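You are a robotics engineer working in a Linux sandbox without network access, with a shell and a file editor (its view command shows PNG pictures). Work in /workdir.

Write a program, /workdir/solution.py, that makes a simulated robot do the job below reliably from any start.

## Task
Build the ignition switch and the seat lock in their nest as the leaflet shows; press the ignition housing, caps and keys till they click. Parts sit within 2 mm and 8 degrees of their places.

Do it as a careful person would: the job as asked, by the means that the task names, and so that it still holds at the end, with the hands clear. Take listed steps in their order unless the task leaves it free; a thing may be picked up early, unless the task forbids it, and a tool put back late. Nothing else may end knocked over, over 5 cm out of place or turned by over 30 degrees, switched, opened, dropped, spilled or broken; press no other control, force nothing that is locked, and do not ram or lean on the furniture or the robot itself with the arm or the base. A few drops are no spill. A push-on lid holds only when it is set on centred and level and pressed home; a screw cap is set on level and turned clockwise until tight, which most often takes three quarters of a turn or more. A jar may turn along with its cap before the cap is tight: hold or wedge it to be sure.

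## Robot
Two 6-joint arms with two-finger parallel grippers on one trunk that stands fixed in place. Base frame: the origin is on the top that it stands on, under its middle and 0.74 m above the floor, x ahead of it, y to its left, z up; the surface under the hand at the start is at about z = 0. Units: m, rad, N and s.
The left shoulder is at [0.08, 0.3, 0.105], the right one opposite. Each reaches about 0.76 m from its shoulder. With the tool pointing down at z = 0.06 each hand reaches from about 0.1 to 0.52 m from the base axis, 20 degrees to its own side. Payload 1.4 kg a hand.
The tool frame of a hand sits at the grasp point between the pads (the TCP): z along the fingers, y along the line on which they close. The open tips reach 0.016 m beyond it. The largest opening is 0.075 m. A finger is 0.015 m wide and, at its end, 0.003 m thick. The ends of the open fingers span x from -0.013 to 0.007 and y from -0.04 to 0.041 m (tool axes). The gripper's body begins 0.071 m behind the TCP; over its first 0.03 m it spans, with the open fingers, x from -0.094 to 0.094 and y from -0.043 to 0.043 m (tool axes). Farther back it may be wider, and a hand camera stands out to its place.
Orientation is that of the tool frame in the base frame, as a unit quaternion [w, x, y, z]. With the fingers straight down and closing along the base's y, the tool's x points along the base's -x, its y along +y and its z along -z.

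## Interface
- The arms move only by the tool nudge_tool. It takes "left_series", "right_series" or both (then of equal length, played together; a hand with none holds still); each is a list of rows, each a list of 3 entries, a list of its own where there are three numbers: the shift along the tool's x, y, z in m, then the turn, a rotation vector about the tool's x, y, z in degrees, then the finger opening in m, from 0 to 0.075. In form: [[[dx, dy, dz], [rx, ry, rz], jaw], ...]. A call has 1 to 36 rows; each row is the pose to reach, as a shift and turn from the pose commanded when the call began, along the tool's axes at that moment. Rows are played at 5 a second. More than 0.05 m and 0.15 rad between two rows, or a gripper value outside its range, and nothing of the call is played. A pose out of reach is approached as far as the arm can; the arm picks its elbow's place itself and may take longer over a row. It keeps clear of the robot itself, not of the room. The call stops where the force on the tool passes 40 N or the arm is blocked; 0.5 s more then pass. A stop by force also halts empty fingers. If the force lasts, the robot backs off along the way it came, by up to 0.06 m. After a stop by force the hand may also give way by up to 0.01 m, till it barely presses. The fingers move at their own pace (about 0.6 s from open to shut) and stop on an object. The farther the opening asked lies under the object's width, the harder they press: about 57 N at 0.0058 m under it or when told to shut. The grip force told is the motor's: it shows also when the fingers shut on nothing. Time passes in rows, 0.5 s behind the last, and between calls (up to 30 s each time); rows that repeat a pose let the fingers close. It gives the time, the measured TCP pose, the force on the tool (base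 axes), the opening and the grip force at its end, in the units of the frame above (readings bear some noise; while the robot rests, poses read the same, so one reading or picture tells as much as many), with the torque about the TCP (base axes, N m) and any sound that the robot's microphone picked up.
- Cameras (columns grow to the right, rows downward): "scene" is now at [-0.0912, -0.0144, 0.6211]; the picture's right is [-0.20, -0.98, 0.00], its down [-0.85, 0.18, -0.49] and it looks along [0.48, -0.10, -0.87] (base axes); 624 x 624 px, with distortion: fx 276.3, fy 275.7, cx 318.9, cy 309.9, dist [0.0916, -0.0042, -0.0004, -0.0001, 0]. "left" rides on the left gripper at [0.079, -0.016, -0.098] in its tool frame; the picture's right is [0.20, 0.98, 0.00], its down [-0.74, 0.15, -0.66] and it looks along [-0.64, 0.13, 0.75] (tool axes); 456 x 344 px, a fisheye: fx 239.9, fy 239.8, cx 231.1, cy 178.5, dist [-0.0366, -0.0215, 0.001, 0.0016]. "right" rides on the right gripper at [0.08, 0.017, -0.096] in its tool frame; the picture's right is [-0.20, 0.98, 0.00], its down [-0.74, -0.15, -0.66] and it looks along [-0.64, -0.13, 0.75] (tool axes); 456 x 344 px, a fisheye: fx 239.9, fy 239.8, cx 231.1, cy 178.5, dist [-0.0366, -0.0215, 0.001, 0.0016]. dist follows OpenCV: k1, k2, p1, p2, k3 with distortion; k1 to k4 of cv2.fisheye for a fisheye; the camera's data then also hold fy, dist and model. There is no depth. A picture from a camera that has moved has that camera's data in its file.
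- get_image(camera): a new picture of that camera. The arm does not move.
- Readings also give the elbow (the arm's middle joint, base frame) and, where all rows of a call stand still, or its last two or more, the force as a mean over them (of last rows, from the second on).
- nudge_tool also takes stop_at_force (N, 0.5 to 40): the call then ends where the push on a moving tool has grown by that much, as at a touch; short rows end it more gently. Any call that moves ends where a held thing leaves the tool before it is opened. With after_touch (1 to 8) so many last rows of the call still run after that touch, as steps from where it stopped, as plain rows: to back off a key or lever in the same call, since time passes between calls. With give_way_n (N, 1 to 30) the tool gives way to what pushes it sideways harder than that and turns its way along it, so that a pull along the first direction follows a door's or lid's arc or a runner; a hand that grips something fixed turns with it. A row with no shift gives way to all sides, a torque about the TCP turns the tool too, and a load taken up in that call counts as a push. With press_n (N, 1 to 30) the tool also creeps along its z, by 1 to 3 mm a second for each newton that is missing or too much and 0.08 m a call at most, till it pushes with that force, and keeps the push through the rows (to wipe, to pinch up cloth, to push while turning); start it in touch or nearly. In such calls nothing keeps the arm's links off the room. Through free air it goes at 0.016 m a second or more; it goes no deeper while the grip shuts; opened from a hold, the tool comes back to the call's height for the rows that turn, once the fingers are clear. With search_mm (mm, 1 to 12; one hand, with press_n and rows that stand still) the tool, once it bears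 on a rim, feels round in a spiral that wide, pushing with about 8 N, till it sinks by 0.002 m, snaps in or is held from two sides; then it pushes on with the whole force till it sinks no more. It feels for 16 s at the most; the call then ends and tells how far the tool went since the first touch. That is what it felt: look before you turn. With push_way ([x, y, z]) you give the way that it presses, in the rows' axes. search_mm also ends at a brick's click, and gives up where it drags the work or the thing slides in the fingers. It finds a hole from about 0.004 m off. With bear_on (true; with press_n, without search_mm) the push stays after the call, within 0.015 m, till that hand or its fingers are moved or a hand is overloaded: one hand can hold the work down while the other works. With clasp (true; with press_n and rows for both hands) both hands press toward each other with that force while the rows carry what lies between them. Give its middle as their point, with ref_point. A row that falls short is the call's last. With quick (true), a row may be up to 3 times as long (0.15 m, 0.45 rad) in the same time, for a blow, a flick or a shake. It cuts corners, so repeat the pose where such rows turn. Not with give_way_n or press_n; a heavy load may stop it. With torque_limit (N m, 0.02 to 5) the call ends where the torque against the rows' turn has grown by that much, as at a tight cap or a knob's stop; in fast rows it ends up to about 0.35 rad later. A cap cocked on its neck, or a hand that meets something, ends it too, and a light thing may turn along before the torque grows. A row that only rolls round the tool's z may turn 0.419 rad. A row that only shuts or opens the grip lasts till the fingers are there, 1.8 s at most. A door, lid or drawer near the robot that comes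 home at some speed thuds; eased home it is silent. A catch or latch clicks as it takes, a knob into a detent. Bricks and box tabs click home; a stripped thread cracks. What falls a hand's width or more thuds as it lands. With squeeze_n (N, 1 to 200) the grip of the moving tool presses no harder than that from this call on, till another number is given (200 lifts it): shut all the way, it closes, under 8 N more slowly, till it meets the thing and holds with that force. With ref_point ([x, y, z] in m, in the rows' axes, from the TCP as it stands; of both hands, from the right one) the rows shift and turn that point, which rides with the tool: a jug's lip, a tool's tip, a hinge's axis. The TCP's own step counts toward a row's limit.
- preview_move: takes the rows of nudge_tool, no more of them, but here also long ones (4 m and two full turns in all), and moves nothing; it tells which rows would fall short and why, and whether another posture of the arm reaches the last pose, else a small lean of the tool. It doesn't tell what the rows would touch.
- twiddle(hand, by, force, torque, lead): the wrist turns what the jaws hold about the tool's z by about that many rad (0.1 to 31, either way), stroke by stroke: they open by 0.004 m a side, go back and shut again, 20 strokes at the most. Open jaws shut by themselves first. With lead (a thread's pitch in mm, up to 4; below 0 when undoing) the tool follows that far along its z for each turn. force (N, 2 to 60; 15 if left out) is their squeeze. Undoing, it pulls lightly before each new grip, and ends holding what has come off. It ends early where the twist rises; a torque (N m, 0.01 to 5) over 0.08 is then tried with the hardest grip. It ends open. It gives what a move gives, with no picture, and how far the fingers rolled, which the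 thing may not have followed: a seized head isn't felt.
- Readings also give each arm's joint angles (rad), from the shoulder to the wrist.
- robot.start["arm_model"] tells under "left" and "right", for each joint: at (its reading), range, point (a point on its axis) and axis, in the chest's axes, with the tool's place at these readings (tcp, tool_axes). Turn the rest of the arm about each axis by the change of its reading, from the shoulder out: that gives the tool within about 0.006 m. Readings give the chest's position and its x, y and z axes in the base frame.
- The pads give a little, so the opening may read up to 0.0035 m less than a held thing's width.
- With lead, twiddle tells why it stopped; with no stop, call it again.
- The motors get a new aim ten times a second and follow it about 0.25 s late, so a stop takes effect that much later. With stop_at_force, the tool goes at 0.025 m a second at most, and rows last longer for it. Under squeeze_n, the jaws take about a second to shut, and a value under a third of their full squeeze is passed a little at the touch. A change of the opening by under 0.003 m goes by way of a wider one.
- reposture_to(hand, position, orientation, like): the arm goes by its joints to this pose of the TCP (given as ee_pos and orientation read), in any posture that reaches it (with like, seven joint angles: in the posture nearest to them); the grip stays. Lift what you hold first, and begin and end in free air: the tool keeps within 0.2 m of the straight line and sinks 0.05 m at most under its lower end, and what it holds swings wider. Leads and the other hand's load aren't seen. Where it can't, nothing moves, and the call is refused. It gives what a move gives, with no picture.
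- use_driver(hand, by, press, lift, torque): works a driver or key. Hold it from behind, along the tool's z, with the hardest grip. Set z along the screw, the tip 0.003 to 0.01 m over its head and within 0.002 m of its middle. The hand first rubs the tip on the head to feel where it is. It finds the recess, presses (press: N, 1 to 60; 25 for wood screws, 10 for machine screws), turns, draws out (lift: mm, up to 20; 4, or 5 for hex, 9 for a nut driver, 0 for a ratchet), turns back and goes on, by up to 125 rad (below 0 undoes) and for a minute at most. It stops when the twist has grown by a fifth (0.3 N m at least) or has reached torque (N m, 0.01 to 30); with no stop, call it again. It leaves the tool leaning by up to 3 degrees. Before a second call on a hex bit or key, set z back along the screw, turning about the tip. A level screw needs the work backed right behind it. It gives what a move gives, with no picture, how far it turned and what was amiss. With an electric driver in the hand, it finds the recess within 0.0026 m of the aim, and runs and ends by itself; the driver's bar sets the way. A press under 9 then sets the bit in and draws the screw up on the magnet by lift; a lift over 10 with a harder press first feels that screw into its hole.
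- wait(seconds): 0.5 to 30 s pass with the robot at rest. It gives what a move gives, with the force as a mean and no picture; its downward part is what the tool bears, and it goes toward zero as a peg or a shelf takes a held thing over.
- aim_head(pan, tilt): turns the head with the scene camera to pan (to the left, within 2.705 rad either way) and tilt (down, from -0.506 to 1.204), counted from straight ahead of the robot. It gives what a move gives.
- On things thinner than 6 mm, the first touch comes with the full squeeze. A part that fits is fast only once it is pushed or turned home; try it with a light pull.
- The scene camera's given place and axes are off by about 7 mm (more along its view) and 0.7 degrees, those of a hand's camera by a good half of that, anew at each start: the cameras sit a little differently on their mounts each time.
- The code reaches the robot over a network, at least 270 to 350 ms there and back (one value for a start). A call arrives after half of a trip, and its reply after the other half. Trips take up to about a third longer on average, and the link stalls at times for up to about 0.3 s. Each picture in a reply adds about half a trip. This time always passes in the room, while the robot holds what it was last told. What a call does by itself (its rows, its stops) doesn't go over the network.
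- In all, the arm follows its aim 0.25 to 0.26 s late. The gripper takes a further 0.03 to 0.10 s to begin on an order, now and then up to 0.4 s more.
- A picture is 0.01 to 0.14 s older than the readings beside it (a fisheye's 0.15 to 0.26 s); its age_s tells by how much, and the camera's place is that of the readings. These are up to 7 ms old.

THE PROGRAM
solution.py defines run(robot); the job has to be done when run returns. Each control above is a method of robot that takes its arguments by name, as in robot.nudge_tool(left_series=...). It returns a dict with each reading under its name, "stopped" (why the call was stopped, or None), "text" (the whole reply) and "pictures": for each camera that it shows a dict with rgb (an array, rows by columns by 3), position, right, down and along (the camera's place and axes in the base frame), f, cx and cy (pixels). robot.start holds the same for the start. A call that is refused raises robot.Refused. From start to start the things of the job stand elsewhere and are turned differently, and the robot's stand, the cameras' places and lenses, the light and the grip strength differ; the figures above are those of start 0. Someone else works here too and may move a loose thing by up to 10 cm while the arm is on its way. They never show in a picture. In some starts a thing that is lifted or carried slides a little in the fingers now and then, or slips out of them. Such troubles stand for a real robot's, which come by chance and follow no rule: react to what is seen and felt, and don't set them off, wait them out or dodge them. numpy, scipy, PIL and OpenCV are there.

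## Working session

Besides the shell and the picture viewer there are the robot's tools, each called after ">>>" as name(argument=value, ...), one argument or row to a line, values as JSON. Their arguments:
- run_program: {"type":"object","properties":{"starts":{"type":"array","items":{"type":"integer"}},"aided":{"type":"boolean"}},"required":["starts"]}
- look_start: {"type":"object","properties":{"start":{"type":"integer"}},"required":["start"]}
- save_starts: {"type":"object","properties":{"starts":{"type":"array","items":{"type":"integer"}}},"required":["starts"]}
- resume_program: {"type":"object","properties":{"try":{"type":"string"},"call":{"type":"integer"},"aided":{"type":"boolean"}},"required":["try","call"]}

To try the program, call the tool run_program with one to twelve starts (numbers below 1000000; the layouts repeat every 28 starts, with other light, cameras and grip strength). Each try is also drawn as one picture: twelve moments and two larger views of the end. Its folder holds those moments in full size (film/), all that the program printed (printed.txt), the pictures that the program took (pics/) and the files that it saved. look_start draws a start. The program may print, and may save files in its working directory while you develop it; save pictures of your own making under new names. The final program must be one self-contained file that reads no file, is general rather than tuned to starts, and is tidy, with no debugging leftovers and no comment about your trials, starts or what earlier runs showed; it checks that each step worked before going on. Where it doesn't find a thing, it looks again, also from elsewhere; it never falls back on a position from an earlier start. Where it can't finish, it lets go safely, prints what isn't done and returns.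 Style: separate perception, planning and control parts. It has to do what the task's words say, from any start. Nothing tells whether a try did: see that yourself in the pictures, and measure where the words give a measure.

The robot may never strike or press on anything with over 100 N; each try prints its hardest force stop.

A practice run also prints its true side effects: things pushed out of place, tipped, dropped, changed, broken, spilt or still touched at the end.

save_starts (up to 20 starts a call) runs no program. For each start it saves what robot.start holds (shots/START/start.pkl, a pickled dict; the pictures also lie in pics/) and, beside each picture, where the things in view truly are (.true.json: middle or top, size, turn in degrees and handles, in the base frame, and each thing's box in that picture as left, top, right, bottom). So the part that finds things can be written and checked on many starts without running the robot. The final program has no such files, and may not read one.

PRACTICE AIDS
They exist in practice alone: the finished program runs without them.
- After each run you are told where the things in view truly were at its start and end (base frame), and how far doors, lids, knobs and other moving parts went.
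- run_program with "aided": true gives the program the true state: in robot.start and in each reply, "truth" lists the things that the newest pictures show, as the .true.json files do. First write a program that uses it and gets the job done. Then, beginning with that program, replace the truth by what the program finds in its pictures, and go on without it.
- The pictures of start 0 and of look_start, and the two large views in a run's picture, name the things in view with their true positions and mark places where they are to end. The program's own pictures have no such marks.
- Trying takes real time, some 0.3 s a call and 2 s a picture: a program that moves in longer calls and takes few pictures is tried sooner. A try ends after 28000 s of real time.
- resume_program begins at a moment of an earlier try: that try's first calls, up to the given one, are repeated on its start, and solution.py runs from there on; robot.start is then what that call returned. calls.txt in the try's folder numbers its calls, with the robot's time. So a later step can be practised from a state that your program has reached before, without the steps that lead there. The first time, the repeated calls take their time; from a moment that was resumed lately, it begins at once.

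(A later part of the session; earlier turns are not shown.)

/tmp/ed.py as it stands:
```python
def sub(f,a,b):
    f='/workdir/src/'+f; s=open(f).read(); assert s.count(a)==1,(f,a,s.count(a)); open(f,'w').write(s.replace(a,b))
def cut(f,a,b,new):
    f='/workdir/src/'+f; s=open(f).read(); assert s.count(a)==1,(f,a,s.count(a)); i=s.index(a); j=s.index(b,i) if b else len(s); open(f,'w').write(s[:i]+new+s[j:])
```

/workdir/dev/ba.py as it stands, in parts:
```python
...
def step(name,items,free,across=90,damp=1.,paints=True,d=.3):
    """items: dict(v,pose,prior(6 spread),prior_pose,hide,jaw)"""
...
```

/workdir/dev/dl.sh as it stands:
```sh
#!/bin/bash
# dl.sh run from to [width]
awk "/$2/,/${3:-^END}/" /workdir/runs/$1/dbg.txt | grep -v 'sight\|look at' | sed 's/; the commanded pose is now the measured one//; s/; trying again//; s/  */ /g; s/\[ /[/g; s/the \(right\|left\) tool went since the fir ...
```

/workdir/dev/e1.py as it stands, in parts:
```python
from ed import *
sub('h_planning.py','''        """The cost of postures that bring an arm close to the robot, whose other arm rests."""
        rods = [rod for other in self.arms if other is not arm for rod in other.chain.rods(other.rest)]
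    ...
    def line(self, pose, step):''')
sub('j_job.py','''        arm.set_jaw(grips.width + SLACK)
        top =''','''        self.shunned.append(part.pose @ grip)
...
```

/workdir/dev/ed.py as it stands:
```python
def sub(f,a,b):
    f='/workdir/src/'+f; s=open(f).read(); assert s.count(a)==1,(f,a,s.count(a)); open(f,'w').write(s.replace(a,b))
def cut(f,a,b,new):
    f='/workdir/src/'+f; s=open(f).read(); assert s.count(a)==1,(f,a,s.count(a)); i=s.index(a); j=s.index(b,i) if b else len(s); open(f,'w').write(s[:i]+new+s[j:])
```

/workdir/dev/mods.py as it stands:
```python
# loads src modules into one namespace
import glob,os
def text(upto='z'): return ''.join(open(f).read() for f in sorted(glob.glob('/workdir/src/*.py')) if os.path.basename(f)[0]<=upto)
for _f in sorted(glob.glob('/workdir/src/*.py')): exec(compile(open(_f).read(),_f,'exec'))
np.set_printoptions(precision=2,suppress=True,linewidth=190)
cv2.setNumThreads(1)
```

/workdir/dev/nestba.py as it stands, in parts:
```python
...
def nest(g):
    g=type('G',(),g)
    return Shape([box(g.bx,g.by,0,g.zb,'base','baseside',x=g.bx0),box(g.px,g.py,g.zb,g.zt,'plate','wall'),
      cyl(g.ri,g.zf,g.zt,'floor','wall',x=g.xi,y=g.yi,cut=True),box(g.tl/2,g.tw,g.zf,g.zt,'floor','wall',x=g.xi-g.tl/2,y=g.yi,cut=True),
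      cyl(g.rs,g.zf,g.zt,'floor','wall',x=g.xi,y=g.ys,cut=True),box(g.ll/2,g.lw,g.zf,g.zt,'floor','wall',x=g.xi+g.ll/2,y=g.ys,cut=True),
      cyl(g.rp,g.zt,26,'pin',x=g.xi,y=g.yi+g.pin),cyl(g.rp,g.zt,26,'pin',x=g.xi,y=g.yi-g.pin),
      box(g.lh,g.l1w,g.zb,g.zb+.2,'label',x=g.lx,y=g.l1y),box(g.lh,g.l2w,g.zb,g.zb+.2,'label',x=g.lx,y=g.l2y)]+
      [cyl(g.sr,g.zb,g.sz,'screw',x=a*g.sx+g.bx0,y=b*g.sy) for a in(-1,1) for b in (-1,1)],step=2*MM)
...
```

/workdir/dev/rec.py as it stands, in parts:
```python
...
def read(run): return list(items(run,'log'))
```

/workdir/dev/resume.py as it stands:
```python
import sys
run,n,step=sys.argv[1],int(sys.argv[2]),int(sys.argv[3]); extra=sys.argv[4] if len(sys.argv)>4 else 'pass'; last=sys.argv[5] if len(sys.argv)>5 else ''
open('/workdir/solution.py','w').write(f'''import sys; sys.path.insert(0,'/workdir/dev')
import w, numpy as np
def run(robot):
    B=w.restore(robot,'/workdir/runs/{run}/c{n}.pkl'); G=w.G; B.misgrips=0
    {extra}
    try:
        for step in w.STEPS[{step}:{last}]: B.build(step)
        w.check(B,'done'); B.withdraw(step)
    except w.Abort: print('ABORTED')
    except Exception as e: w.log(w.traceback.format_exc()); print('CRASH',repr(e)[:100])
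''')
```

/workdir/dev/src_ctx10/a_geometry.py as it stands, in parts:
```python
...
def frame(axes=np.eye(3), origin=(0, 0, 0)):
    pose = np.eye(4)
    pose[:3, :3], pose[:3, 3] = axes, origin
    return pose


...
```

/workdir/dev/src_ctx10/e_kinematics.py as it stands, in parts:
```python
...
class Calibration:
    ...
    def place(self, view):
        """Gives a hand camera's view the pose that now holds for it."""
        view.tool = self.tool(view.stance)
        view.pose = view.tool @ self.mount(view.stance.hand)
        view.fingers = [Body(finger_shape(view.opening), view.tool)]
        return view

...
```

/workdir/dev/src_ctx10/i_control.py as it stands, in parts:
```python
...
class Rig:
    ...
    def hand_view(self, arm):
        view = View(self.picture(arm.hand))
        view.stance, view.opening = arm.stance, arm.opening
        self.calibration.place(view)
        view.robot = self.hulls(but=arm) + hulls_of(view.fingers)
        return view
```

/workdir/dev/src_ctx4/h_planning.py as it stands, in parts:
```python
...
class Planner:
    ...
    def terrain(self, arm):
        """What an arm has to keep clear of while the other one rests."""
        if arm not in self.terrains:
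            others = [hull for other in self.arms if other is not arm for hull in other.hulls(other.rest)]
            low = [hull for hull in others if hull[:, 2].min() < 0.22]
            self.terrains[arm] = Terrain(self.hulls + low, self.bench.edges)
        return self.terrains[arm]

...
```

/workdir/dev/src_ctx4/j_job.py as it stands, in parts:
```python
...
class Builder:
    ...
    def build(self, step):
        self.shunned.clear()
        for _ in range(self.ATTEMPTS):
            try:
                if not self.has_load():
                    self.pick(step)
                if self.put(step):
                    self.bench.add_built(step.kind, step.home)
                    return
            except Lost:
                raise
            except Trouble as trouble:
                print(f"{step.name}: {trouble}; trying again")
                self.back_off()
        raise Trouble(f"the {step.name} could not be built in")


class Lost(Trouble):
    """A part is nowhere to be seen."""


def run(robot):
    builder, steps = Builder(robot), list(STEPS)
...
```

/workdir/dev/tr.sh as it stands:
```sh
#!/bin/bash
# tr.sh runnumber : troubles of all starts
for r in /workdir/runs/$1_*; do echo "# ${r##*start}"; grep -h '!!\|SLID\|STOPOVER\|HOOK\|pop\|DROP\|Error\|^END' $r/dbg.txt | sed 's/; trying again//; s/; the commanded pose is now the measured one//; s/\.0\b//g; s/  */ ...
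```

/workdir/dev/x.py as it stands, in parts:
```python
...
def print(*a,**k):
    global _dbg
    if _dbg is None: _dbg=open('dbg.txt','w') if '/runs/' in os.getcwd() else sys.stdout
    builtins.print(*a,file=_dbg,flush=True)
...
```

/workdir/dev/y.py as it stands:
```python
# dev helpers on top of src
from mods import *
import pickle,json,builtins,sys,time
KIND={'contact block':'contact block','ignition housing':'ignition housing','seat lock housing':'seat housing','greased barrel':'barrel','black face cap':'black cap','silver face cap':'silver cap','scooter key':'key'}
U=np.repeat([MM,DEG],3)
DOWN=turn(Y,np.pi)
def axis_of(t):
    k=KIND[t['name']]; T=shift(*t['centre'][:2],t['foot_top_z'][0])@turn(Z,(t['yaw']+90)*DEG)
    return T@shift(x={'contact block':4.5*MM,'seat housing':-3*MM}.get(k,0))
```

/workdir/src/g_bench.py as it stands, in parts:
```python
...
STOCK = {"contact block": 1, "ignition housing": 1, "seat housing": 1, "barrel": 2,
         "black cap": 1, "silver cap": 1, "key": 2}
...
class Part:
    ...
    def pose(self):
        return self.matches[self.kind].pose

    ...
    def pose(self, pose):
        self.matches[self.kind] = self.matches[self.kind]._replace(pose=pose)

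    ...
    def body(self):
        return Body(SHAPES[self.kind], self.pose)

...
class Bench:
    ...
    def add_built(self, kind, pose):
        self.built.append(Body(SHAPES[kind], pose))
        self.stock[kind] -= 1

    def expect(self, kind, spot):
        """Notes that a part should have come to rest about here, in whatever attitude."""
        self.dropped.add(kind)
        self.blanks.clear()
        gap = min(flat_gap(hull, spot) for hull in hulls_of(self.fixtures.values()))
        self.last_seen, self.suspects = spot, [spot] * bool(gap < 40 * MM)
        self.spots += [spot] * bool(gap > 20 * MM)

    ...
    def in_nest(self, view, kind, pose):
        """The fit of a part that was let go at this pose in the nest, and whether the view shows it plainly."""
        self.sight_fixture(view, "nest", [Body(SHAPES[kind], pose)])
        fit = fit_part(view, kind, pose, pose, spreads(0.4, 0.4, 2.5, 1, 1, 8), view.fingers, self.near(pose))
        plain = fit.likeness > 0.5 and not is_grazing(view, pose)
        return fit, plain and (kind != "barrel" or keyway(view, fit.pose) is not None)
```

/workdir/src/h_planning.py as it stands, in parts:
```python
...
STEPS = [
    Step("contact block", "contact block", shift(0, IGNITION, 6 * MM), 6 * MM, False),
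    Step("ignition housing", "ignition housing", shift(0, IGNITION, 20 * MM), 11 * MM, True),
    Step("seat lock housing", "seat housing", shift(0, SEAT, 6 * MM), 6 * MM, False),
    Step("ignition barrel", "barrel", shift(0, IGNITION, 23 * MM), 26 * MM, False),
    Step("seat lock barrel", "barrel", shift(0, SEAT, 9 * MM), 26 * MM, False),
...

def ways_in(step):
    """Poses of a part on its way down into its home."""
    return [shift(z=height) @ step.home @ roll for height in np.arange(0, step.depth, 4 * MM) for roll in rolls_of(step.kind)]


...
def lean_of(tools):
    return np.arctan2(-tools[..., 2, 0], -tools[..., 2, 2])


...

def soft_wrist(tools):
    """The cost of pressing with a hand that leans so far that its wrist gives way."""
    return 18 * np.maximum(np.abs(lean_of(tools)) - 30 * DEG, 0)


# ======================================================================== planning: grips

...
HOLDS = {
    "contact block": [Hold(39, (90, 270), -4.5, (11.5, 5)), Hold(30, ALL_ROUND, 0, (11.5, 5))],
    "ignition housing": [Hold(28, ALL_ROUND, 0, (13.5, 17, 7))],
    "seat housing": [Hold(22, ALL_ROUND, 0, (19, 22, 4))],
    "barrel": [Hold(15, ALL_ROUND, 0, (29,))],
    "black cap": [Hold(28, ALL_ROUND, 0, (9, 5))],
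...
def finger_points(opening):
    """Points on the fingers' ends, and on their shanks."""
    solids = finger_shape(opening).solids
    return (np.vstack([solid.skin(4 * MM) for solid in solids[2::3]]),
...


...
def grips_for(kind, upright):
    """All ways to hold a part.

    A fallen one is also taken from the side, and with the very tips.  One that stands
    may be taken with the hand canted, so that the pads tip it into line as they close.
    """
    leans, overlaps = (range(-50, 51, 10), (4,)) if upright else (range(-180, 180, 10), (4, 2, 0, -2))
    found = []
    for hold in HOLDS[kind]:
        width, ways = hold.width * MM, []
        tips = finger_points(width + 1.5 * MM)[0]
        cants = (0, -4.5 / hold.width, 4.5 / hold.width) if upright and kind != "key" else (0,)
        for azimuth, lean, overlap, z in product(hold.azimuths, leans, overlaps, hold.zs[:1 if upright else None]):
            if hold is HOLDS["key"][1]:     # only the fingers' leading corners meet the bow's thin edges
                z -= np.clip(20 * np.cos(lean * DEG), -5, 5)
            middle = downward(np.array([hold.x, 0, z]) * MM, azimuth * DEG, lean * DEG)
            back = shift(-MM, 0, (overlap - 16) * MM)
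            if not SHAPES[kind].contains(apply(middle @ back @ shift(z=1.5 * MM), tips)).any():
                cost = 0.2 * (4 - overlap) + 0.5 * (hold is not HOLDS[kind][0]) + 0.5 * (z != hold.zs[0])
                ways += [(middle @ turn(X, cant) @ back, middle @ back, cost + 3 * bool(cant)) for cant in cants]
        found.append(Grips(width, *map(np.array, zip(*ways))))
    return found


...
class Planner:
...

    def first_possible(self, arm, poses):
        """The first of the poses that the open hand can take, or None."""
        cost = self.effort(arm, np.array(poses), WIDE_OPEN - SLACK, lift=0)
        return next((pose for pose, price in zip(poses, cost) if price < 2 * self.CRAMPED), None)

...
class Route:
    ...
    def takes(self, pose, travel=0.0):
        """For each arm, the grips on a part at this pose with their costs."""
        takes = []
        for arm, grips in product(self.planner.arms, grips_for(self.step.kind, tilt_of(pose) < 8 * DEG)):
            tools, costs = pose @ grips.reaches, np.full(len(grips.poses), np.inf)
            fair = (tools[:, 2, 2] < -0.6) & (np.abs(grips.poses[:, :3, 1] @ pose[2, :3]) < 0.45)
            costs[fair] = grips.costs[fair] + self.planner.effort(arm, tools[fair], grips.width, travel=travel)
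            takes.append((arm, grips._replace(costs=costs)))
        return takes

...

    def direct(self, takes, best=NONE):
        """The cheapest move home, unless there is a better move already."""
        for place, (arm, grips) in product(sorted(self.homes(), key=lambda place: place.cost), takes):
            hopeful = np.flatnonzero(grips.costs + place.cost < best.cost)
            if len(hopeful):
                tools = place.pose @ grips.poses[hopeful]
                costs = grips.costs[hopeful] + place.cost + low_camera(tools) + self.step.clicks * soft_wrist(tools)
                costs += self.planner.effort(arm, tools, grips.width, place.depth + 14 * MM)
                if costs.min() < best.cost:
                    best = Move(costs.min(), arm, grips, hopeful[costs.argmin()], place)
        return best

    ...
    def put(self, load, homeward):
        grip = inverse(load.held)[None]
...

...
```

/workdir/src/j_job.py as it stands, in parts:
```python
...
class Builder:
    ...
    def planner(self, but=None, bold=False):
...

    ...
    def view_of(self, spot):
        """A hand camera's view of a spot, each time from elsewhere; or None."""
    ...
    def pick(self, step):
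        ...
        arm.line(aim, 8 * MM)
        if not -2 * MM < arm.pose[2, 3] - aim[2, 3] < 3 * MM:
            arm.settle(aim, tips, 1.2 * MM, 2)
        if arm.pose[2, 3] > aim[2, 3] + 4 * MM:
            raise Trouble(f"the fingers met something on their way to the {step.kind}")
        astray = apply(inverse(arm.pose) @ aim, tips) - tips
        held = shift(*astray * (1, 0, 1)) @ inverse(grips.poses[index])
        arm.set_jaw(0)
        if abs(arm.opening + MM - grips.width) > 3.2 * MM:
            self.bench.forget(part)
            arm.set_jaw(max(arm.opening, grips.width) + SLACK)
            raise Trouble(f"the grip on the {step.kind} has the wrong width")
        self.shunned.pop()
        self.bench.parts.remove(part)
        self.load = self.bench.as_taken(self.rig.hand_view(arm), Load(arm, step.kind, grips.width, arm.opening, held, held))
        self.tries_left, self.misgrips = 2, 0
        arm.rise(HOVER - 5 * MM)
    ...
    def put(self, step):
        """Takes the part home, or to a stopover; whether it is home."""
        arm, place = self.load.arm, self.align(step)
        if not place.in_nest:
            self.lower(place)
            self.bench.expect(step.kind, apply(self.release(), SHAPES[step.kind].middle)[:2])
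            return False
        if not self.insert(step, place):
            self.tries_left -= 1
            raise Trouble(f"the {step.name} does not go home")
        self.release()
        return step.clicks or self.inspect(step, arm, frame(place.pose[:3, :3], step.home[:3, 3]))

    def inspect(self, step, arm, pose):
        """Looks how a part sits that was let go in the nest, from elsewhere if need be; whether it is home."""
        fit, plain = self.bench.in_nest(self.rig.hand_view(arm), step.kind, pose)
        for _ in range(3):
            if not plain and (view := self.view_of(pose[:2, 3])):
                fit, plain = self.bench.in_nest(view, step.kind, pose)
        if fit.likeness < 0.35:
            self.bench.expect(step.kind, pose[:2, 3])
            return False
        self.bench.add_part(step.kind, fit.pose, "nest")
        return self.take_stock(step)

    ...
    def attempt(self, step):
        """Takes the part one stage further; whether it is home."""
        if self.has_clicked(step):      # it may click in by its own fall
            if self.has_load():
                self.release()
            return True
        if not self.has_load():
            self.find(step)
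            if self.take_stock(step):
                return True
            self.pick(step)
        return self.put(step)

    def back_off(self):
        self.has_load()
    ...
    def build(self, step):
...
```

>>> run_program(
  starts=[1053,1066,1073,1074],
  aided=true,
)

```text
start 1053: the program ran to its end; ended at 718 s after 341 calls; force stops 0; side effects: none; picture: runs/040_start1053/film.png
truly, at the start (base frame, m): contact block middle [0.167, 0.099, 0.01], turned 179.0 degrees; seat lock housing middle [0.417, 0.016, 0.015], turned 133.0 degrees; greased barrel middle [0.307, 0.208, 0.017], turned 17.0 degrees; greased barrel middle [0.306, 0.135, 0.017], turned -66.0 degrees; ignition housing middle [0.26, 0.387, 0.015], turned -89.0 degrees; black face cap middle [0.181, -0.038, 0.008], turned -26.0 degrees; silver face cap middle [0.159, -0.228, 0.008], turned -141.0 degrees; scooter key middle [0.333, -0.231, 0.031], turned -90.0 degrees; scooter key middle [0.333, -0.273, 0.031], turned -90.0 degrees; leaflet middle [0.582, 0.09, 0.133], turned -88.0 degrees; stock carton middle [0.65, 0.48, 0.045], turned -84.0 degrees; stock carton middle [0.66, -0.47, 0.045], turned -94.0 degrees
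truly, at the end (base frame, m): contact block middle [0.293, 0.03, 0.016], turned -90.0 degrees; seat lock housing middle [0.301, -0.044, 0.021], turned -90.0 degrees; ignition housing middle [0.298, 0.03, 0.035], turned -90.0 degrees; black face cap middle [0.298, 0.03, 0.051], turned 5.0 degrees; silver face cap middle [0.298, -0.044, 0.037], turned -158.0 degrees; scooter key middle [0.298, 0.03, 0.056], turned -91.0 degrees; scooter key middle [0.299, -0.044, 0.042], turned 89.0 degrees

start 1066: the program ran to its end; ended at 1082 s after 486 calls; force stops 0; side effects: none; picture: runs/040_start1066/film.png
truly, at the start (base frame, m): contact block middle [0.128, -0.039, 0.01], turned 64.0 degrees; seat lock housing middle [0.37, -0.18, 0.015], turned -51.0 degrees; greased barrel middle [0.014, 0.177, 0.017], turned -120.0 degrees; greased barrel middle [0.389, 0.05, 0.017], turned 139.0 degrees; ignition housing middle [0.165, 0.129, 0.015], turned 80.0 degrees; black face cap middle [0.278, -0.111, 0.008], turned -128.0 degrees; silver face cap middle [0.271, 0.152, 0.008], turned 87.0 degrees; scooter key middle [0.283, -0.231, 0.031], turned -90.0 degrees; scooter key middle [0.283, -0.273, 0.031], turned -90.0 degrees; stock carton middle [0.6, 0.48, 0.045], turned -84.0 degrees; stock carton middle [0.61, -0.47, 0.045], turned -94.0 degrees; leaflet middle [0.549, 0.045, 0.133], turned -85.0 degrees
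truly, at the end (base frame, m): contact block middle [0.244, 0.03, 0.016], turned -89.0 degrees; seat lock housing middle [0.251, -0.044, 0.021], turned -90.0 degrees; ignition housing middle [0.248, 0.03, 0.035], turned 91.0 degrees; black face cap middle [0.248, 0.03, 0.051], turned -158.0 degrees; silver face cap middle [0.248, -0.044, 0.037], turned 58.0 degrees; scooter key middle [0.249, 0.03, 0.056], turned 90.0 degrees; scooter key middle [0.249, -0.044, 0.042], turned 90.0 degrees; stock carton middle [0.6, 0.48, 0.045], turned -84.0 degrees; stock carton middle [0.61, -0.47, 0.045], turned -94.0 degrees

start 1073: the program ran to its end; ended at 909 s after 413 calls; force stops 0; side effects: sc barrel is still touched; picture: runs/040_start1073/film.png
truly, at the start (base frame, m): contact block middle [0.453, 0.252, 0.01], turned 166.0 degrees; seat lock housing middle [0.165, 0.203, 0.015], turned 93.0 degrees; greased barrel middle [0.409, 0.116, 0.017], turned 126.0 degrees; greased barrel middle [0.35, 0.168, 0.017], turned -167.0 degrees; ignition housing middle [0.197, 0.074, 0.015], turned -143.0 degrees; black face cap middle [0.168, -0.01, 0.008], turned 40.0 degrees; silver face cap middle [0.287, -0.147, 0.008], turned -174.0 degrees; scooter key middle [0.333, -0.231, 0.031], turned -90.0 degrees; scooter key middle [0.333, -0.273, 0.031], turned -90.0 degrees; stock carton middle [0.65, 0.48, 0.045], turned -84.0 degrees; stock carton middle [0.66, -0.47, 0.045], turned -94.0 degrees; leaflet middle [0.616, 0.001, 0.133], turned -90.0 degrees
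truly, at the end (base frame, m): contact block middle [0.294, 0.03, 0.016], turned -90.0 degrees; seat lock housing middle [0.299, -0.044, 0.024], turned 156.0 degrees; greased barrel middle [0.3, -0.046, 0.056], turned 90.0 degrees; greased barrel middle [0.298, 0.03, 0.04], turned 90.0 degrees; ignition housing middle [0.298, 0.03, 0.035], turned -89.0 degrees; black face cap middle [0.168, -0.01, 0.008], turned 40.0 degrees; silver face cap middle [0.287, -0.147, 0.008], turned -174.0 degrees; scooter key middle [0.333, -0.231, 0.031], turned -90.0 degrees; scooter key middle [0.333, -0.273, 0.031], turned -90.0 degrees; leaflet middle [0.616, 0.001, 0.133], turned -90.0 degrees; stock carton middle [0.65, 0.48, 0.045], turned -84.0 degrees
ABORTED

start 1074: the program ran to its end; ended at 636 s after 310 calls; force stops 0; side effects: none; picture: runs/040_start1074/film.png
truly, at the start (base frame, m): contact block middle [0.369, 0.202, 0.01], turned 85.0 degrees; seat lock housing middle [0.388, 0.05, 0.015], turned -3.0 degrees; greased barrel middle [0.126, 0.18, 0.017], turned -44.0 degrees; greased barrel middle [0.309, 0.287, 0.017], turned -84.0 degrees; ignition housing middle [0.152, 0.102, 0.015], turned -28.0 degrees; black face cap middle [0.361, -0.102, 0.008], turned -148.0 degrees; silver face cap middle [0.149, 0.034, 0.008], turned -36.0 degrees; scooter key middle [0.333, -0.181, 0.031], turned -90.0 degrees; scooter key middle [0.333, -0.223, 0.031], turned -90.0 degrees; leaflet middle [0.572, -0.05, 0.133], turned -90.0 degrees; stock carton middle [0.66, -0.42, 0.045], turned -94.0 degrees; stock carton middle [0.65, 0.53, 0.045], turned -84.0 degrees
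truly, at the end (base frame, m): contact block middle [0.294, 0.08, 0.016], turned -90.0 degrees; seat lock housing middle [0.301, 0.006, 0.021], turned -90.0 degrees; ignition housing middle [0.298, 0.08, 0.035], turned -92.0 degrees; black face cap middle [0.298, 0.08, 0.051], turned 151.0 degrees; silver face cap middle [0.298, 0.006, 0.037], turned -66.0 degrees; scooter key middle [0.299, 0.08, 0.056], turned 90.0 degrees; scooter key middle [0.299, 0.006, 0.042], turned 90.0 degrees; stock carton middle [0.66, -0.42, 0.045], turned -94.0 degrees
```

```bash
cd /workdir; dev/tr.sh 040 | grep -v "on purpose"
```

```text
# 1053
!! contact block: the contact block does not go home [56 150s]
DROP barrel [100. -98. 108.] lies [([9, 210, 17], 0), ([92, -113, 7], 88)]
 grip right cost 13.7 lean 1 > 0 STOPOVER 346s
!! seat lock barrel: the part has slipped out [163 364s]
!! stopped in row 1 (right hand): the held thing left the tool [165 368s]
 grip right cost 14.3 lean 10 > 10 STOPOVER 398s
DROP barrel [-102. -153. 61.] lies [([-0, 32, 40], 0), ([-78, -176, 7], 88)]
DROP key [ -51. -152. 89.] lies [([35, -229, 31], 0), ([-173, -134, 12], 94)]
 grip right cost 14.6 lean 1 > 0 STOPOVER 628s
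DROP key [ -50. -148. 99.] lies [([-0, 32, 56], 0), ([43, -191, 12], 94)]
END 718s
# 1066
DROP barrel [ 101. -149. 98.] lies [([-234, 179, 17], 0), ([102, -143, 17], 180)]
 grip right cost 19.9 lean 39 > -33 STOPOVER 476s
DROP barrel [150. -99. 118.] lies [([-1, 32, 40], 0), ([149, -95, 7], 88)]
DROP key [ 100. -151. 106.] lies [([35, -229, 31], 0), ([77, -224, 3], 90)]
DROP key [ 149. -100. 68.] lies [([1, 32, 56], 1), ([136, -61, 3], 90)]
!! seat lock key: the grip on the key has the wrong width [350 812s]
 grip left cost 32.2 lean -10 > -10 STOPOVER 832s
 grip left cost 30.3 lean -0 > 0 STOPOVER 869s
 grip right cost 31.9 lean 10 > 10 STOPOVER 914s
 grip left cost 26.2 lean 20 > 20 STOPOVER 956s
END 1082s
# 1073
!! seat lock housing: the seat lock housing does not go home [100 220s]
!! seat lock housing: the seat lock housing does not go home [120 265s]
 in hand #152 0.8 SLID open 20.2 [-1.8 0.3 4.2 -0. -0.1 0.5] {err [ 0.4 -0.9 -0.8] yaw 0 tilt 0/0} T [ 2.3 2.5 20.3]
DROP barrel [ 99. 102. 102.] lies [([83, 58, 7], 88), ([52, 170, 17], 0)]
DROP barrel [-102. 100. 95.] lies [([-102, 36, 7], 88), ([-0, 32, 40], 0)]
 in hand #267 0.83 SLID open 13.4 [ 2.9 0.8 1.6 -0.3 -0.8 -3. ] {err [-0.2 0.4 0.6] yaw -3 tilt 1/4} T [ 3.5 0.6 25.6]
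!! seat lock barrel: the seat lock barrel does not go home [273 570s]
!! seat lock barrel: the seat lock barrel does not go home [283 601s]
!! seat lock barrel: the seat lock barrel does not go home [314 667s]
!! seat lock barrel: the seat lock barrel does not go home [327 702s]
!! seat lock barrel: the seat lock barrel does not go home [361 771s]
!! seat lock barrel: the seat lock barrel does not go home [371 802s]
!! seat lock barrel: the seat lock barrel does not go home [403 878s]
!! seat lock barrel: the seat lock barrel does not go home [413 909s]
END 909s
# 1074
DROP barrel [101. 100. 108.] lies [([-172, 132, 17], 0), ([70, 62, 7], 88)]
DROP barrel [ -1. 152. 80.] lies [([1, 32, 40], 0), ([-88, 226, 7], 88)]
DROP key [-101. -151. 76.] lies [([35, -229, 31], 0), ([-108, -118, 12], 94)]
DROP key [ -99. -101. 83.] lies [([1, 32, 56], 2), ([-40, -141, 21], 115)]
END 636s
```

```bash
cd /workdir; dev/dl.sh 040_start1073 '== seat lock housing' '== ignition barrel' 140 | grep -v "survey"
```

```text
== seat lock housing call 81 168s
 examine #83 [-134. 206.] d 57 seat h 0.75 silver 0.47 barrel 0.20 {err [-0.6 0.9 -0.3] yaw 0 tilt 0/0}
 grip left cost 1.1 lean -10 > -10 172s
 pinpoint #87 True 0.82 {err [-1. 0.8 0.1] yaw 1 tilt 0/0}
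 taken #90 open 20.6 0.81 [-0.2 0. 0.1 -0. 0.3 -0.9] {err [-0.6 0.7 0. ] yaw 1 tilt 0/0}
 in hand #93 0.73 [0.7 -0.2 0.4 0. 0.1 -0.3] {err [1. 0.5 4.1] yaw -1 tilt 0/1} T [1.6 0.7 21.2]
 in hand #97 0.79 [0.3 -0. 0.4 -0. -0.4 0.5] {err [1. 1.1 2.9] yaw -1 tilt 0/1} T [1.9 1.3 20.4]
 aligned [-0.1 0.2 8.4 -0.1 0.4 -0.8] 199s
 lowered False [0.5 0.7 2.7 -0.2 -0.5 0.1]
 [99 219s] {'went': [0.0002, 0.0003, -0.0001]}
 inserted False [4.3 2.7 5.5 -0.8 -2.5 -0.3] 220s
!! seat lock housing: the seat lock housing does not go home [100 220s]
 in hand #103 0.61 [-1.1 0.1 -0.2 0. 0.2 2. ] {err [1.5 1. 5.6] yaw -3 tilt 1/3} T [1.3 0.8 20.6]
 in hand #107 0.8 [0.5 0.3 -0.3 -0. -0.3 -4.2] {err [2.1 1.7 3.4] yaw 1 tilt 1/3} T [1.5 1.3 18. ]
 in hand #111 0.78 [-0.2 -0. 0. -0. -0.6 2.2] {err [1.5 0.4 3.5] yaw -1 tilt 1/3} T [2. 0.5 18.3]
 in hand #115 0.72 [-0.2 0. 0.1 -0. 0.3 -0.8] {err [1.1 0.9 3.7] yaw -0 tilt 0/2} T [2.1 0.9 18.6]
 in hand #117 0.79 [0.2 -0.1 0. 0. -0.2 0.2] {err [1.1 1.2 3.4] yaw -0 tilt 0/2} T [2.3 1.2 18.3]
 aligned [0.1 0.3 8.9 0.2 0.1 -0.3] 245s
 lowered False [2.2 1. 3.4 0. -0.6 0.5]
 [119 264s] {'went': [0.0001, 0.0006, 0.0]}
 inserted False [3.3 2.2 5.9 -0.7 -0.4 -0.6] 265s
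!! seat lock housing: the seat lock housing does not go home [120 265s]
 in hand #123 0.7 [-0.4 -0.2 0.2 -0. 0.1 -1.2] {err [-3.1 1.2 4.4] yaw 1 tilt 0/2} T [1. 0.3 17.3]
 in hand #127 0.72 [-0.2 -0. -0. 0. 0. 0.3] {err [-2.2 1. 4.4] yaw 0 tilt 0/2} T [1.7 0.1 17.4]
 aligned [-0.6 -0.5 4.9 -0.1 0.2 -0.3] 280s
 lowered False [-0.2 -0.4 4.4 -0.2 0.1 -0. ]
 examine #132 [-50. 200.] d 79 seat h 0.68 barrel 0.30 silver 0.29 {err [-0.8 2. -0.1] yaw 0 tilt 0/0}
 examine #134 [-48. 201.] d 80 seat h 0.75 silver 0.38 barrel 0.17 {err [-0.2 0.7 -0.2] yaw 1 tilt 0/0}
 grip left cost 0.4 lean 0 > 0 293s
 pinpoint #138 True 0.72 {err [-0.2 0.8 -0.3] yaw 1 tilt 0/0}
 taken #141 open 20.2 0.77 [0.3 0.2 0.1 -0.5 0.1 0.1] {err [-0.5 0.5 -0.7] yaw 1 tilt 1/0}
 in hand #144 0.88 [1.4 -0.3 0.6 0. -0.3 0.3] {err [0.4 1.4 2.5] yaw -0 tilt 1/1} T [1.9 2.8 19.3]
 in hand #148 0.85 [-0. 0.1 0.1 -0. 0.1 -0.8] {err [0.6 1.1 2. ] yaw 1 tilt 0/0} T [2.2 2.5 18.9]
 in hand #152 0.8 SLID open 20.2 [-1.8 0.3 4.2 -0. -0.1 0.5] {err [0.4 -0.9 -0.8] yaw 0 tilt 0/0} T [2.3 2.5 20.3]
 in hand #156 0.88 [0.2 -0. -0.1 -0. -0. 0.1] {err [-0. -0.8 -1.2] yaw -0 tilt 1/0} T [2.5 2.9 19.8]
 in hand #160 0.84 [0.3 0. 0.5 0.1 0.1 -0.3] {err [0.5 0. 0.9] yaw 0 tilt 1/0} T [1.9 2.7 22.4]
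 in hand #164 0.83 [0.1 -0.2 -0.2 0. -0.2 -0.2] {err [0. -0.5 1.3] yaw 0 tilt 0/0} T [2.7 2.8 22.7]
 aligned [1. 0.4 8.8 -0.2 0.1 0.3] 346s
 lowered True [-0.2 -0.2 0.9 0.1 0. 0. ]
 inserted True [-0.2 -0.2 0.9 0.1 0. 0. ] 348s
 in nest #168 0.80 True [-0.1 -0. 0.5 0.1 -0.1 -1.4] {err [-0.1 -0.1 0.1] yaw -0 tilt 0/0}
== ignition barrel call 168 351s
```

```bash
cd /workdir; dev/dl.sh 040_start1073 '== seat lock barrel' '283 601' 140 | grep -v "survey\|examine" | tail -22; cd dev; cat > j7.py <<'E'
from y import *
import rec
L=rec.read(sys.argv[1]); last=None
for n,(name,kw,r) in enumerate(L):
    for t in r.get('truth') or []:
        if t['name']==sys.argv[2] and n>=int(sys.argv[3]):
            s=(t['centre'],t['yaw'],t['tilt'])
            if last is None or np.abs(np.array(s[0])-last[0]).max()>.0015 or abs(s[1]-last[1])>3: print(n,s); last=s
E
python j7.py 040_start1073 'seat lock housing' 168
```

```text
 aligned [-0. 0.5 25.5 -0.3 0.1 -0.1] 526s
 lowered True [0.3 -0.2 0.1 -0. 0.2 0.3]
 inserted True [0.3 -0.2 0.1 -0. 0.2 0.3] 530s
 in nest #255 0.97 True [-0.1 -0.1 1.4 0.7 0.6 -106.5] {err [-0.1 -0.3 -0.6] yaw -1 tilt 1/2}
 pinpoint #257 True 0.92 {err [1.1 -0.1 -0.2] yaw -0 tilt 1/2}
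 grip left cost 0.8 lean -1 > 0 539s
 pinpoint #261 True 0.93 {err [0.5 -0.2 -0.4] yaw -1 tilt 1/2}
 taken #264 open 17.0 0.91 [0.5 -0.6 -0.4 -0.3 0. 0. ] {err [-0.2 -0.5 -0.7] yaw -0 tilt 1/2}
 in hand #267 0.83 SLID open 13.4 [2.9 0.8 1.6 -0.3 -0.8 -3. ] {err [-0.2 0.4 0.6] yaw -3 tilt 1/4} T [3.5 0.6 25.6]
 in hand #270 0.72 [-0. -0.1 -0. -0.1 -0.1 -0. ] {err [-0.5 -0.2 0.1] yaw -3 tilt 0/3} T [4. 0.9 25.2]
 aligned [0.5 0.3 25.1 0.3 -0.2 0. ] 561s
 lowered False [-0. 1.4 24.2 0.7 0.3 -0.1]
 [272 569s] stopped in row 2 (left hand): it sank and bears again, or is held from two sides {'went': [-0.0002, -0.0086, -0.0121]}
 inserted False [-4. 12.5 11.7 3.6 3.3 -0.5] 570s
!! seat lock barrel: the seat lock barrel does not go home [273 570s]
 in hand #276 0.84 [0. 0.1 0. -0. -0.3 0. ] {err [-0.3 0.8 0.2] yaw -2 tilt 0/3} T [3. 0.6 25.3]
 in hand #280 0.83 [0. -0.1 -0. 0. 0.3 -0. ] {err [0.1 0.3 -0.2] yaw -3 tilt 0/3} T [3.6 0.2 24.9]
 aligned [-0.1 0.7 26.8 0. -0.1 0.1] 580s
 lowered False [-0.6 0.3 26.2 1.1 0.7 0.1]
 [282 600s] {'went': [-0.0092, 0.0036, 0.0001]}
 inserted False [5.9 -2.8 27.3 0.9 6.9 0.4] 601s
!! seat lock barrel: the seat lock barrel does not go home [283 601s]
168 ([0.301, -0.044, 0.021], -91.0, 0)
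265 ([0.301, -0.043, 0.061], -91.0, 1)
266 ([0.3, -0.039, 0.024], 150.0, 67)
272 ([0.3, -0.044, 0.024], 163.0, 18)
274 ([0.298, -0.043, 0.024], 164.0, 16)
282 ([0.295, -0.043, 0.024], 161.0, 21)
284 ([0.297, -0.043, 0.024], 161.0, 18)
370 ([0.299, -0.044, 0.024], 158.0, 17)
```

```bash
cd /workdir; cat runs/03[0-6]*/dbg.txt runs/040*/dbg.txt | grep -o "taken #[0-9]* open [0-9.]*" | awk '{printf "%.1f\n", int($4*2)/2}' | sort -n | uniq -c | awk '{printf "%s:%s ",$2,$1}'; sed -n '/^class Bench/,/def parts_of/p' src/g_bench.py; sed -n '/def start_afresh/,/def in_clear_view/p' src/g_bench.py
```

```text
4.5:1 5.0:40 5.5:41 11.5:1 13.0:92 13.5:24 16.5:1 17.0:1 20.0:18 20.5:32 21.0:8 21.5:10 22.0:9 22.5:37 23.0:16 26.0:29 26.5:67 27.0:17 28.0:9 28.5:9 37.0:4 37.5:42 38.0:2 class Bench:
    """What stands where."""

    KEY_SLOTS = [shift(y=y * MM, z=5.7 * MM) for y in (-21, 21)]
    LEAST_SCORE, SURE_SCORE = 0.42, 0.54

    def __init__(self, calibration):
        self.calibration = calibration
        self.fixtures = {"nest": Body(SHAPES["nest"], np.eye(4))}
        self.landmarks = {"nest": calibration.add_landmark(np.eye(4), np.full(6, 1e-6))}
        self.edges = np.zeros((2, 2))
        self.cartons = []
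        self.built, self.parts = [], []
        self.stock = dict(STOCK)
        self.dropped = set()                # kinds that may lie in any attitude
        self.spots, self.blanks = [], []    # odd spots yet to be examined, and those that were no part
        self.last_seen = np.zeros(2)        # where a part last went missing
        self.suspects = []                  # spots at which it may lie among other things
        self.before = None                  # the last overview from the scene camera
        self.grid = Grid(Overview.CELL)
        self.swept = np.zeros(self.grid.size, np.uint8)     # how well each cell was searched: 1 from afar, 2 closely

    # ---- what is known

    def bodies(self, but=None):
        return list(self.fixtures.values()) + self.built + [part.body for part in self.parts if part is not but]

    def near(self, pose, but=None):
        return [body for body in self.bodies(but)
                if flat_gap(apply(body.pose, body.shape.corners), pose[:2, 3]) < 0.09]

    def hulls(self, but=None):
        return hulls_of(self.bodies(but)) + self.cartons

    def assigned(self):
        """The parts that best make up what is still to be built in."""
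        wanted = [kind for kind, count in self.stock.items() for _ in range(count)]
        scores = np.zeros((len(self.parts), len(wanted)))
        for row, part in zip(scores, self.parts):
            least = max(self.LEAST_SCORE, max(match.score for match in part.matches.values()) - 0.12)
            row[:] = [part.matches[kind].score if kind in part.matches else 0 for kind in wanted]
            row[row < least] = 0
        pairs = [(i, j) for i, j in zip(*linear_sum_assignment(-scores)) if scores[i, j]]
        for i, j in pairs:
            self.parts[i].kind = wanted[j]
        return [self.parts[i] for i, _ in pairs]

    def complete(self):
        """Whether all parts are surely known."""
        return sum(part.score > self.SURE_SCORE for part in self.assigned()) == sum(self.stock.values())

    def next_spot(self, start):
        """The odd spot to go to from here, or None if there is no need; those beside known things come last."""
        if self.complete():
            self.parts = [part for part in self.parts if part.score > self.SURE_SCORE]
            self.spots.clear()
        hulls = self.hulls()

        def remoteness(spot):
            room = min(flat_gap(hull, spot) for hull in hulls)
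            return np.linalg.norm(spot - start) + (room < 30 * MM) + (spot[0] > 0.22)
        return min(self.spots, key=remoteness, default=None)

    def parts_of(self, kind):
    def start_afresh(self):
        """Keeps only what is sure."""
        self.parts = [part for part in self.assigned() if part.score > self.SURE_SCORE]
        self.blanks.clear()
        self.swept[:] = 0

    def unswept_spot(self, start, level):
        """The nearest spot on the mat that has not been searched to this level, or None; it then counts as searched."""
        grid, left = self.grid, np.zeros_like(self.swept)
        grid.fill(left, np.array(list(product(*(self.edges + [[0.04], [-0.04]]).T))), 1)
        for hull in [grown(hull, 12 * MM) for hull in self.hulls()] + mounting(self.calibration):
            grid.fill(left, hull, 0)
        room = cv2.distanceTransform(left * (self.swept < level), cv2.DIST_L2, 5) * grid.cell
        spots, rooms = grid.place(np.argwhere(room > 12 * MM)), room[room > 12 * MM]
        if not len(spots):
            return None
        spot = spots[np.argmin(np.linalg.norm(spots - start, axis=1) - 3 * np.minimum(rooms, 0.06))]
        grid.fill(self.swept, grown([(*spot, 0)], 35 * MM), 2)
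        return spot

    def landmark_near(self, spot, reach):
        """The name of the nearest landmark within reach of a spot, or None."""
        gaps = {name: min(flat_gap(hull, spot) for hull in hulls_of([self.fixtures[name]])) for name in self.landmarks}
        return min((name for name in gaps if gaps[name] < reach), key=gaps.get, default=None)

    def suspect_everything(self, hint):
        """Has the hint and all landmarks searched from several sides."""
        self.suspects += [hint] + [self.fixtures[name].pose[:2, 3] for name in self.landmarks]

    def next_suspect(self):
        """The next spot to be searched from several sides, or None; those close to it go with it."""
        known = [part.spot for part in self.parts if part.score > self.SURE_SCORE]
        open_ones = [spot for spot in self.suspects if all(np.linalg.norm(spot - other) > 12 * MM for other in known)]
        self.suspects = [spot for spot in open_ones if np.linalg.norm(spot - open_ones[0]) > 60 * MM]
        return open_ones[0] if open_ones else None

    # ---- from the scene camera

    @staticmethod
    def find_fixture(overview, name, known):
        match = overview.fixture(name, known)
        if match.score < 0.5:
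            return None
        pose = along_ray(overview.view, SHAPES[name], match.pose)
        pose = fit_pose(overview.view, SHAPES[name], pose, spreads(10, 10, 0.5, 0.1, 0.1, 6), across=(40, 80)).pose
        return shift(*pose[:2, 3]) @ turn(Z, heading(pose[:, 0]))

    @classmethod
    def find_nest(cls, view):
        overview = Overview(view, middle=(0.3, 0))
        leaflet = overview.crop(overview.mat_edges()).leaflet()
        return cls.find_fixture(overview, "nest", hulls_of([Body(SHAPES["leaflet"], leaflet.pose)]))

    def survey(self, view):
        overview = Overview(view)
        edges = overview.mat_edges()
        self.edges = np.array([np.minimum(self.edges[0], edges[0]), np.maximum(self.edges[1], edges[1])])
        leaflet = overview.crop(self.edges).leaflet()
        if leaflet.score > 0.6:
            self.fixtures["leaflet"] = Body(SHAPES["leaflet"], leaflet.pose)
        self.cartons = overview.cartons()
        for name, looks, slots in (("barrel stand", "barrel stand", []), ("key holder", "full key holder", self.KEY_SLOTS)):
            pose = None if name in self.fixtures else self.find_fixture(overview, looks, self.hulls())
            if pose is not None:
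                self.fixtures[name] = Body(SHAPES[name], pose)
                self.landmarks[name] = self.calibration.add_landmark(pose, spreads(8, 8, 0.3, 0.1, 0.1, 4))
                for slot in slots:
                    self.add_part("key", pose @ slot, name)
        self.spots = [spot for spot in self.spots if not overview.has_seen(spot)]
        self.note_spots(view, np.zeros(2), 1.0)
        before, self.before = self.before, Overview(view, level=10 * MM).crop(self.edges)
        if before and np.allclose(before.view.pose, view.pose, atol=1e-3):
            fresh = self.before.fresh_spots(before, [grown(hull, 8 * MM) for hull in hulls_of(self.built)])
            self.suspects = sorted(fresh[:4], key=lambda spot: np.linalg.norm(spot - self.last_seen))

    # ---- from the hand cameras: things on the mat

    def note_spots(self, view, middle, radius):
        overview = Overview(view, level=10 * MM).crop(self.edges + [[0.03], [-0.03]])
        free = overview.open_ground([grown(hull, 8 * MM) for hull in self.hulls()])
        searched = (free > 0) & (np.linalg.norm(overview.points[..., :2] - middle, axis=2) < radius)
        self.swept[searched] = np.maximum(self.swept[searched], 2 if view.fingers else 1)
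        for spot in overview.odd_spots(free):
            apart = [np.linalg.norm(spot - other) for other in self.spots + self.blanks]
            if np.linalg.norm(spot - middle) < radius and min(apart, default=1) > 30 * MM:
                self.spots.append(spot)

    def in_clear_view(self, view, spot):
```

```bash
cd /workdir/dev; cat > /tmp/e.py <<'E'
from ed import *
sub('j_job.py','if abs(arm.opening + MM - grips.width) > 3.2 * MM:','if not -4.2 * MM < arm.opening - grips.width < 0.9 * MM:')
sub('h_planning.py','''    leans, overlaps = (range(-50, 51, 10), (4,)) if upright else (range(-180, 180, 10), (4, 2, 0, -2))
''','''    leans = range(-50, 51, 10) if upright else range(-180, 180, 10)
    overlaps = (4, 2, 0, -2) if not upright else (4, 1.5) if kind == "barrel" else (4,)
''')
sub('h_planning.py','''                cost = 0.2 * (4 - overlap) + 0.5 * (hold is not HOLDS[kind][0]) + 0.5 * (z != hold.zs[0])
''','''                cost = 0.2 * (1 + upright) * (4 - overlap) + 0.5 * (hold is not HOLDS[kind][0]) + 0.5 * (z != hold.zs[0])
''')
sub('h_planning.py','''    def first_possible(self, arm, poses):''','''    def snagging(self, poses, width):
        """The cost of closing the fingers so little above another thing that they may catch it too."""
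        tips = finger_points(width)[0]
        room, height = self.terrain.room(poses, tips, 2), (poses[:, 2, :3] @ tips.T).min(1) + poses[:, 2, 3]
        return np.clip(3 - room / MM, 0, 3) * (room < height - 15 * MM)

    def first_possible(self, arm, poses):''')
sub('h_planning.py','''            takes.append((arm, grips._replace(costs=costs)))''','''            costs[fair] += self.planner.snagging(tools[fair], grips.width)
            takes.append((arm, grips._replace(costs=costs)))''')
sub('h_planning.py','''

def ways_in(step):''','''# The steps that put a part into or onto one that sits loose in the nest.
BEDS = {"ignition housing": STEPS[0], "seat lock barrel": STEPS[2], "silver cap": STEPS[2]}


def ways_in(step):''')
sub('g_bench.py','''    def expect(self, kind, spot):''','''    def remove_built(self, kind):
        self.built = [body for body in self.built if body.shape is not SHAPES[kind]]
        self.stock[kind] = STOCK[kind]

    def expect(self, kind, spot):''')
cut('j_job.py','''        return step.clicks or self.inspect(''','''        if fit.likeness < 0.35:''','''        return step.clicks or self.inspect(step, self.rig.hand_view(arm), frame(place.pose[:3, :3], step.home[:3, 3]))

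    def inspect(self, step, view, pose):
        """Looks how a part sits that was let go in the nest, from elsewhere if need be; whether it is home."""
        fit, plain = self.bench.in_nest(view, step.kind, pose)
        for _ in range(3):
            if not plain and (view := self.view_of(pose[:2, 3])):
                fit, plain = self.bench.in_nest(view, step.kind, pose)
''')
sub('j_job.py','''        return self.put(step)

''','''        if self.put(step):
            return True
        if self.tries_left <= 0 and step.name in BEDS:
            self.restore(BEDS[step.name])
        return False

    def restore(self, step):
        """Builds a part in anew if it has been pushed from its home."""
        if view := self.view_of(step.home[:2, 3]):
            self.bench.remove_built(step.kind)
            if self.inspect(step, view, step.home):
                self.bench.add_built(step.kind, step.home)
            else:
                self.build(step)

''')
E
python /tmp/e.py; cd ..; grep "^==" runs/040_start1073/dbg.txt; dev/dl.sh 040_start1066 '== seat lock key' '' 140 | grep -v "survey\|in hand\|aligned" | tail -n +5 | head -50
```

```text
== contact block call 24 57s
== ignition housing call 57 123s
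== seat lock housing call 81 168s
== ignition barrel call 168 351s
== seat lock barrel call 205 421s
== abort call 413 909s
 taken #325 open 22.1 0.48 [-0.1 0.6 0.3 0.7 0. 0.5] {err [0.1 -1.8 -0.4] yaw 87 tilt 86/90}
DROP key [149. -100. 68.] lies [([1.0, 32.0, 56.0], 1), ([136.0, -61.0, 3.0], 90)]
!! seat lock key: dropped on purpose [330 765s]
 examine #333 [149. -100.] d 113 key 0.53 {err [7.4 -28. -0.1] yaw -6 tilt 91/90}
 examine #335 [68. -208.] d 113 key 0.53 {err [-80.5 -161. 9.1] yaw 70 tilt 91/90}
 examine #337 [56. -222.] d 18 key 0.28 BLANK
 examine #339 [75. -135.] d 112 key 0.04 BLANK
 examine #341 [143. -89.] d 95 key 0.63 {err [1.5 -0.8 -1.3] yaw -6 tilt 89/90}
 examine #343 [138. -62.] d 18 key 0.69 {err [1.9 -0.7 -0.6] yaw -7 tilt 90/90}
 grip right cost 18.8 lean -30 > 60 800s
 pinpoint #347 True 0.52 {err [2.5 -0.8 -0.8] yaw -7 tilt 90/90}
!! seat lock key: the grip on the key has the wrong width [350 812s]
 examine #353 [138. -62.] d 112 key -0.04 BLANK
 examine #353 [133. 80.] d 164 key 0.78 {err [0.3 0.6 -1. ] yaw 5 tilt 90/90}
 examine #356 [125. 78.] d 76 key 0.58 {err [0.4 0.6 -0.6] yaw 5 tilt 90/90}
 grip left cost 32.2 lean -10 > -10 STOPOVER 832s
 pinpoint #359 True 0.65 {err [0.5 1.1 -0.6] yaw 5 tilt 89/90}
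 taken #362 open 22.1 0.45 [-0.6 -0.3 0.4 -0.1 0.2 0.2] {err [0.2 0.4 0.2] yaw 67 tilt 89/90}
 lowered True [0.5 -0.1 1.4 0.1 0. -0.1]
 examine #375 [149. 349.] d 110 key 0.71 {err [0.8 3.2 0. ] yaw 12 tilt 90/90}
 examine #377 [150. 350.] d 93 key 0.66 {err [0. 3.6 0.3] yaw 13 tilt 90/90}
 grip left cost 30.3 lean -0 > 0 STOPOVER 869s
 pinpoint #380 True 0.64 {err [0.3 3.7 -0.1] yaw 13 tilt 90/90}
 taken #383 open 22.0 0.63 [0.2 -0. 0.5 -0.5 -0. 0.2] {err [0.2 2.7 -0.5] yaw -6 tilt 90/90}
 lowered True [-1. 1.2 -0.4 0.1 -0.2 0.3]
 examine #395 [149. -0.] d 137 key 0.74 {err [0.2 1. 0.1] yaw 12 tilt 89/90}
 examine #398 [148. 1.] d 85 key 0.56 {err [2. -0.5 -0.3] yaw 11 tilt 90/90}
 grip right cost 31.9 lean 10 > 10 STOPOVER 914s
 pinpoint #402 True 0.56 {err [1.6 0.2 -0.4] yaw 12 tilt 90/90}
 taken #405 open 21.7 0.56 [0.3 0.2 0.1 0.3 -0.2 -0.1] {err [1.4 0.7 -0.8] yaw -84 tilt 89/90}
 lowered True [-0.5 0.9 -1. -0.2 -0.1 0.1]
 examine #417 [99. -101.] d 113 key 0.69 {err [0.8 -1.1 -0.3] yaw 12 tilt 90/90}
 examine #420 [99. -103.] d 120 key 0.64 {err [1.4 0.8 -0.8] yaw 11 tilt 90/90}
 grip left cost 26.2 lean 20 > 20 STOPOVER 956s
 pinpoint #424 True 0.46 {err [0.6 -0.1 -0.6] yaw 12 tilt 90/90}
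 pinpoint #427 True 0.42 {err [-0. 0.3 -0.2] yaw 12 tilt 89/90}
 taken #430 open 22.1 0.39 [-0.1 -0.2 -1. 0. 0. 0.2] {err [-0.2 0.2 0.1] yaw -55 tilt 89/90}
 lowered True [-0.2 -1. -1.1 -0.2 0.1 -0.1]
 examine #443 [-100. -151.] d 112 key 0.79 {err [-1. -1.7 -0.3] yaw 12 tilt 90/90}
 examine #445 [-101. -152.] d 17 key 0.67 {err [0. -0.8 -0.7] yaw 11 tilt 89/90}
 grip right cost 18.4 lean -29 > 60 1004s
 pinpoint #449 True 0.51 {err [-0.2 -1. -1.1] yaw 12 tilt 90/90}
 taken #452 open 22.0 0.49 [0.5 -0.8 -0.6 -0. -0.2 -0.1] {err [-1.3 -0.8 -1.6] yaw 66 tilt 90/90}
 lowered True [-0. -1.2 0.4 -0.4 -0.1 -0. ]
 examine #463 [-50. -350.] d 81 key 0.68 {err [-1.7 -1.1 -0.4] yaw 12 tilt 89/90}
 examine #465 [-51. -349.] d 16 key 0.67 {err [-0.7 -2.6 -0.2] yaw 12 tilt 89/90}
 grip right cost 17.4 lean -29 > 60 1038s
 pinpoint #469 True 0.54 {err [-0.5 -2.2 -0.5] yaw 11 tilt 89/90}
 taken #472 open 22.1 0.46 [0.2 -0.8 -1. 0.5 -0.1 -0.1] {err [-0.8 -0.9 0.5] yaw 88 tilt 89/90}
 [482 1071s] stopped in row 2 (right hand): it sank and bears again, or is held from two sides {'went': [-0.0002, -0.0016, -0.0114], 'heard'
```

```bash
cd /workdir/dev; cat > /tmp/e.py <<'E'
from ed import *
cut('h_planning.py','''def soft_wrist(tools):''','''# ======================================================================== planning: grips''','')
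sub('h_planning.py','self.step.clicks * soft_wrist(tools)','self.soft_wrist(tools)')
sub('h_planning.py','''    def direct(self, takes, best=NONE):''','''    def soft_wrist(self, tools):
        """The cost of pressing with a hand that leans so far that its wrist gives way.  A fallen key leaves no choice."""
        free = 55 if self.step.kind == "key" else 30
        return 18 * self.step.clicks * np.maximum(np.abs(lean_of(tools)) - free * DEG, 0)

    def direct(self, takes, best=NONE):''')
E
python /tmp/e.py; cd ..; python dev/resume.py 040_start1073 413 4 'G.allow=700' 7; cat solution.py | head -5
```

```text
import sys; sys.path.insert(0,'/workdir/dev')
import w, numpy as np
def run(robot):
    B=w.restore(robot,'/workdir/runs/040_start1073/c413.pkl'); G=w.G; B.misgrips=0
    G.allow=700
```

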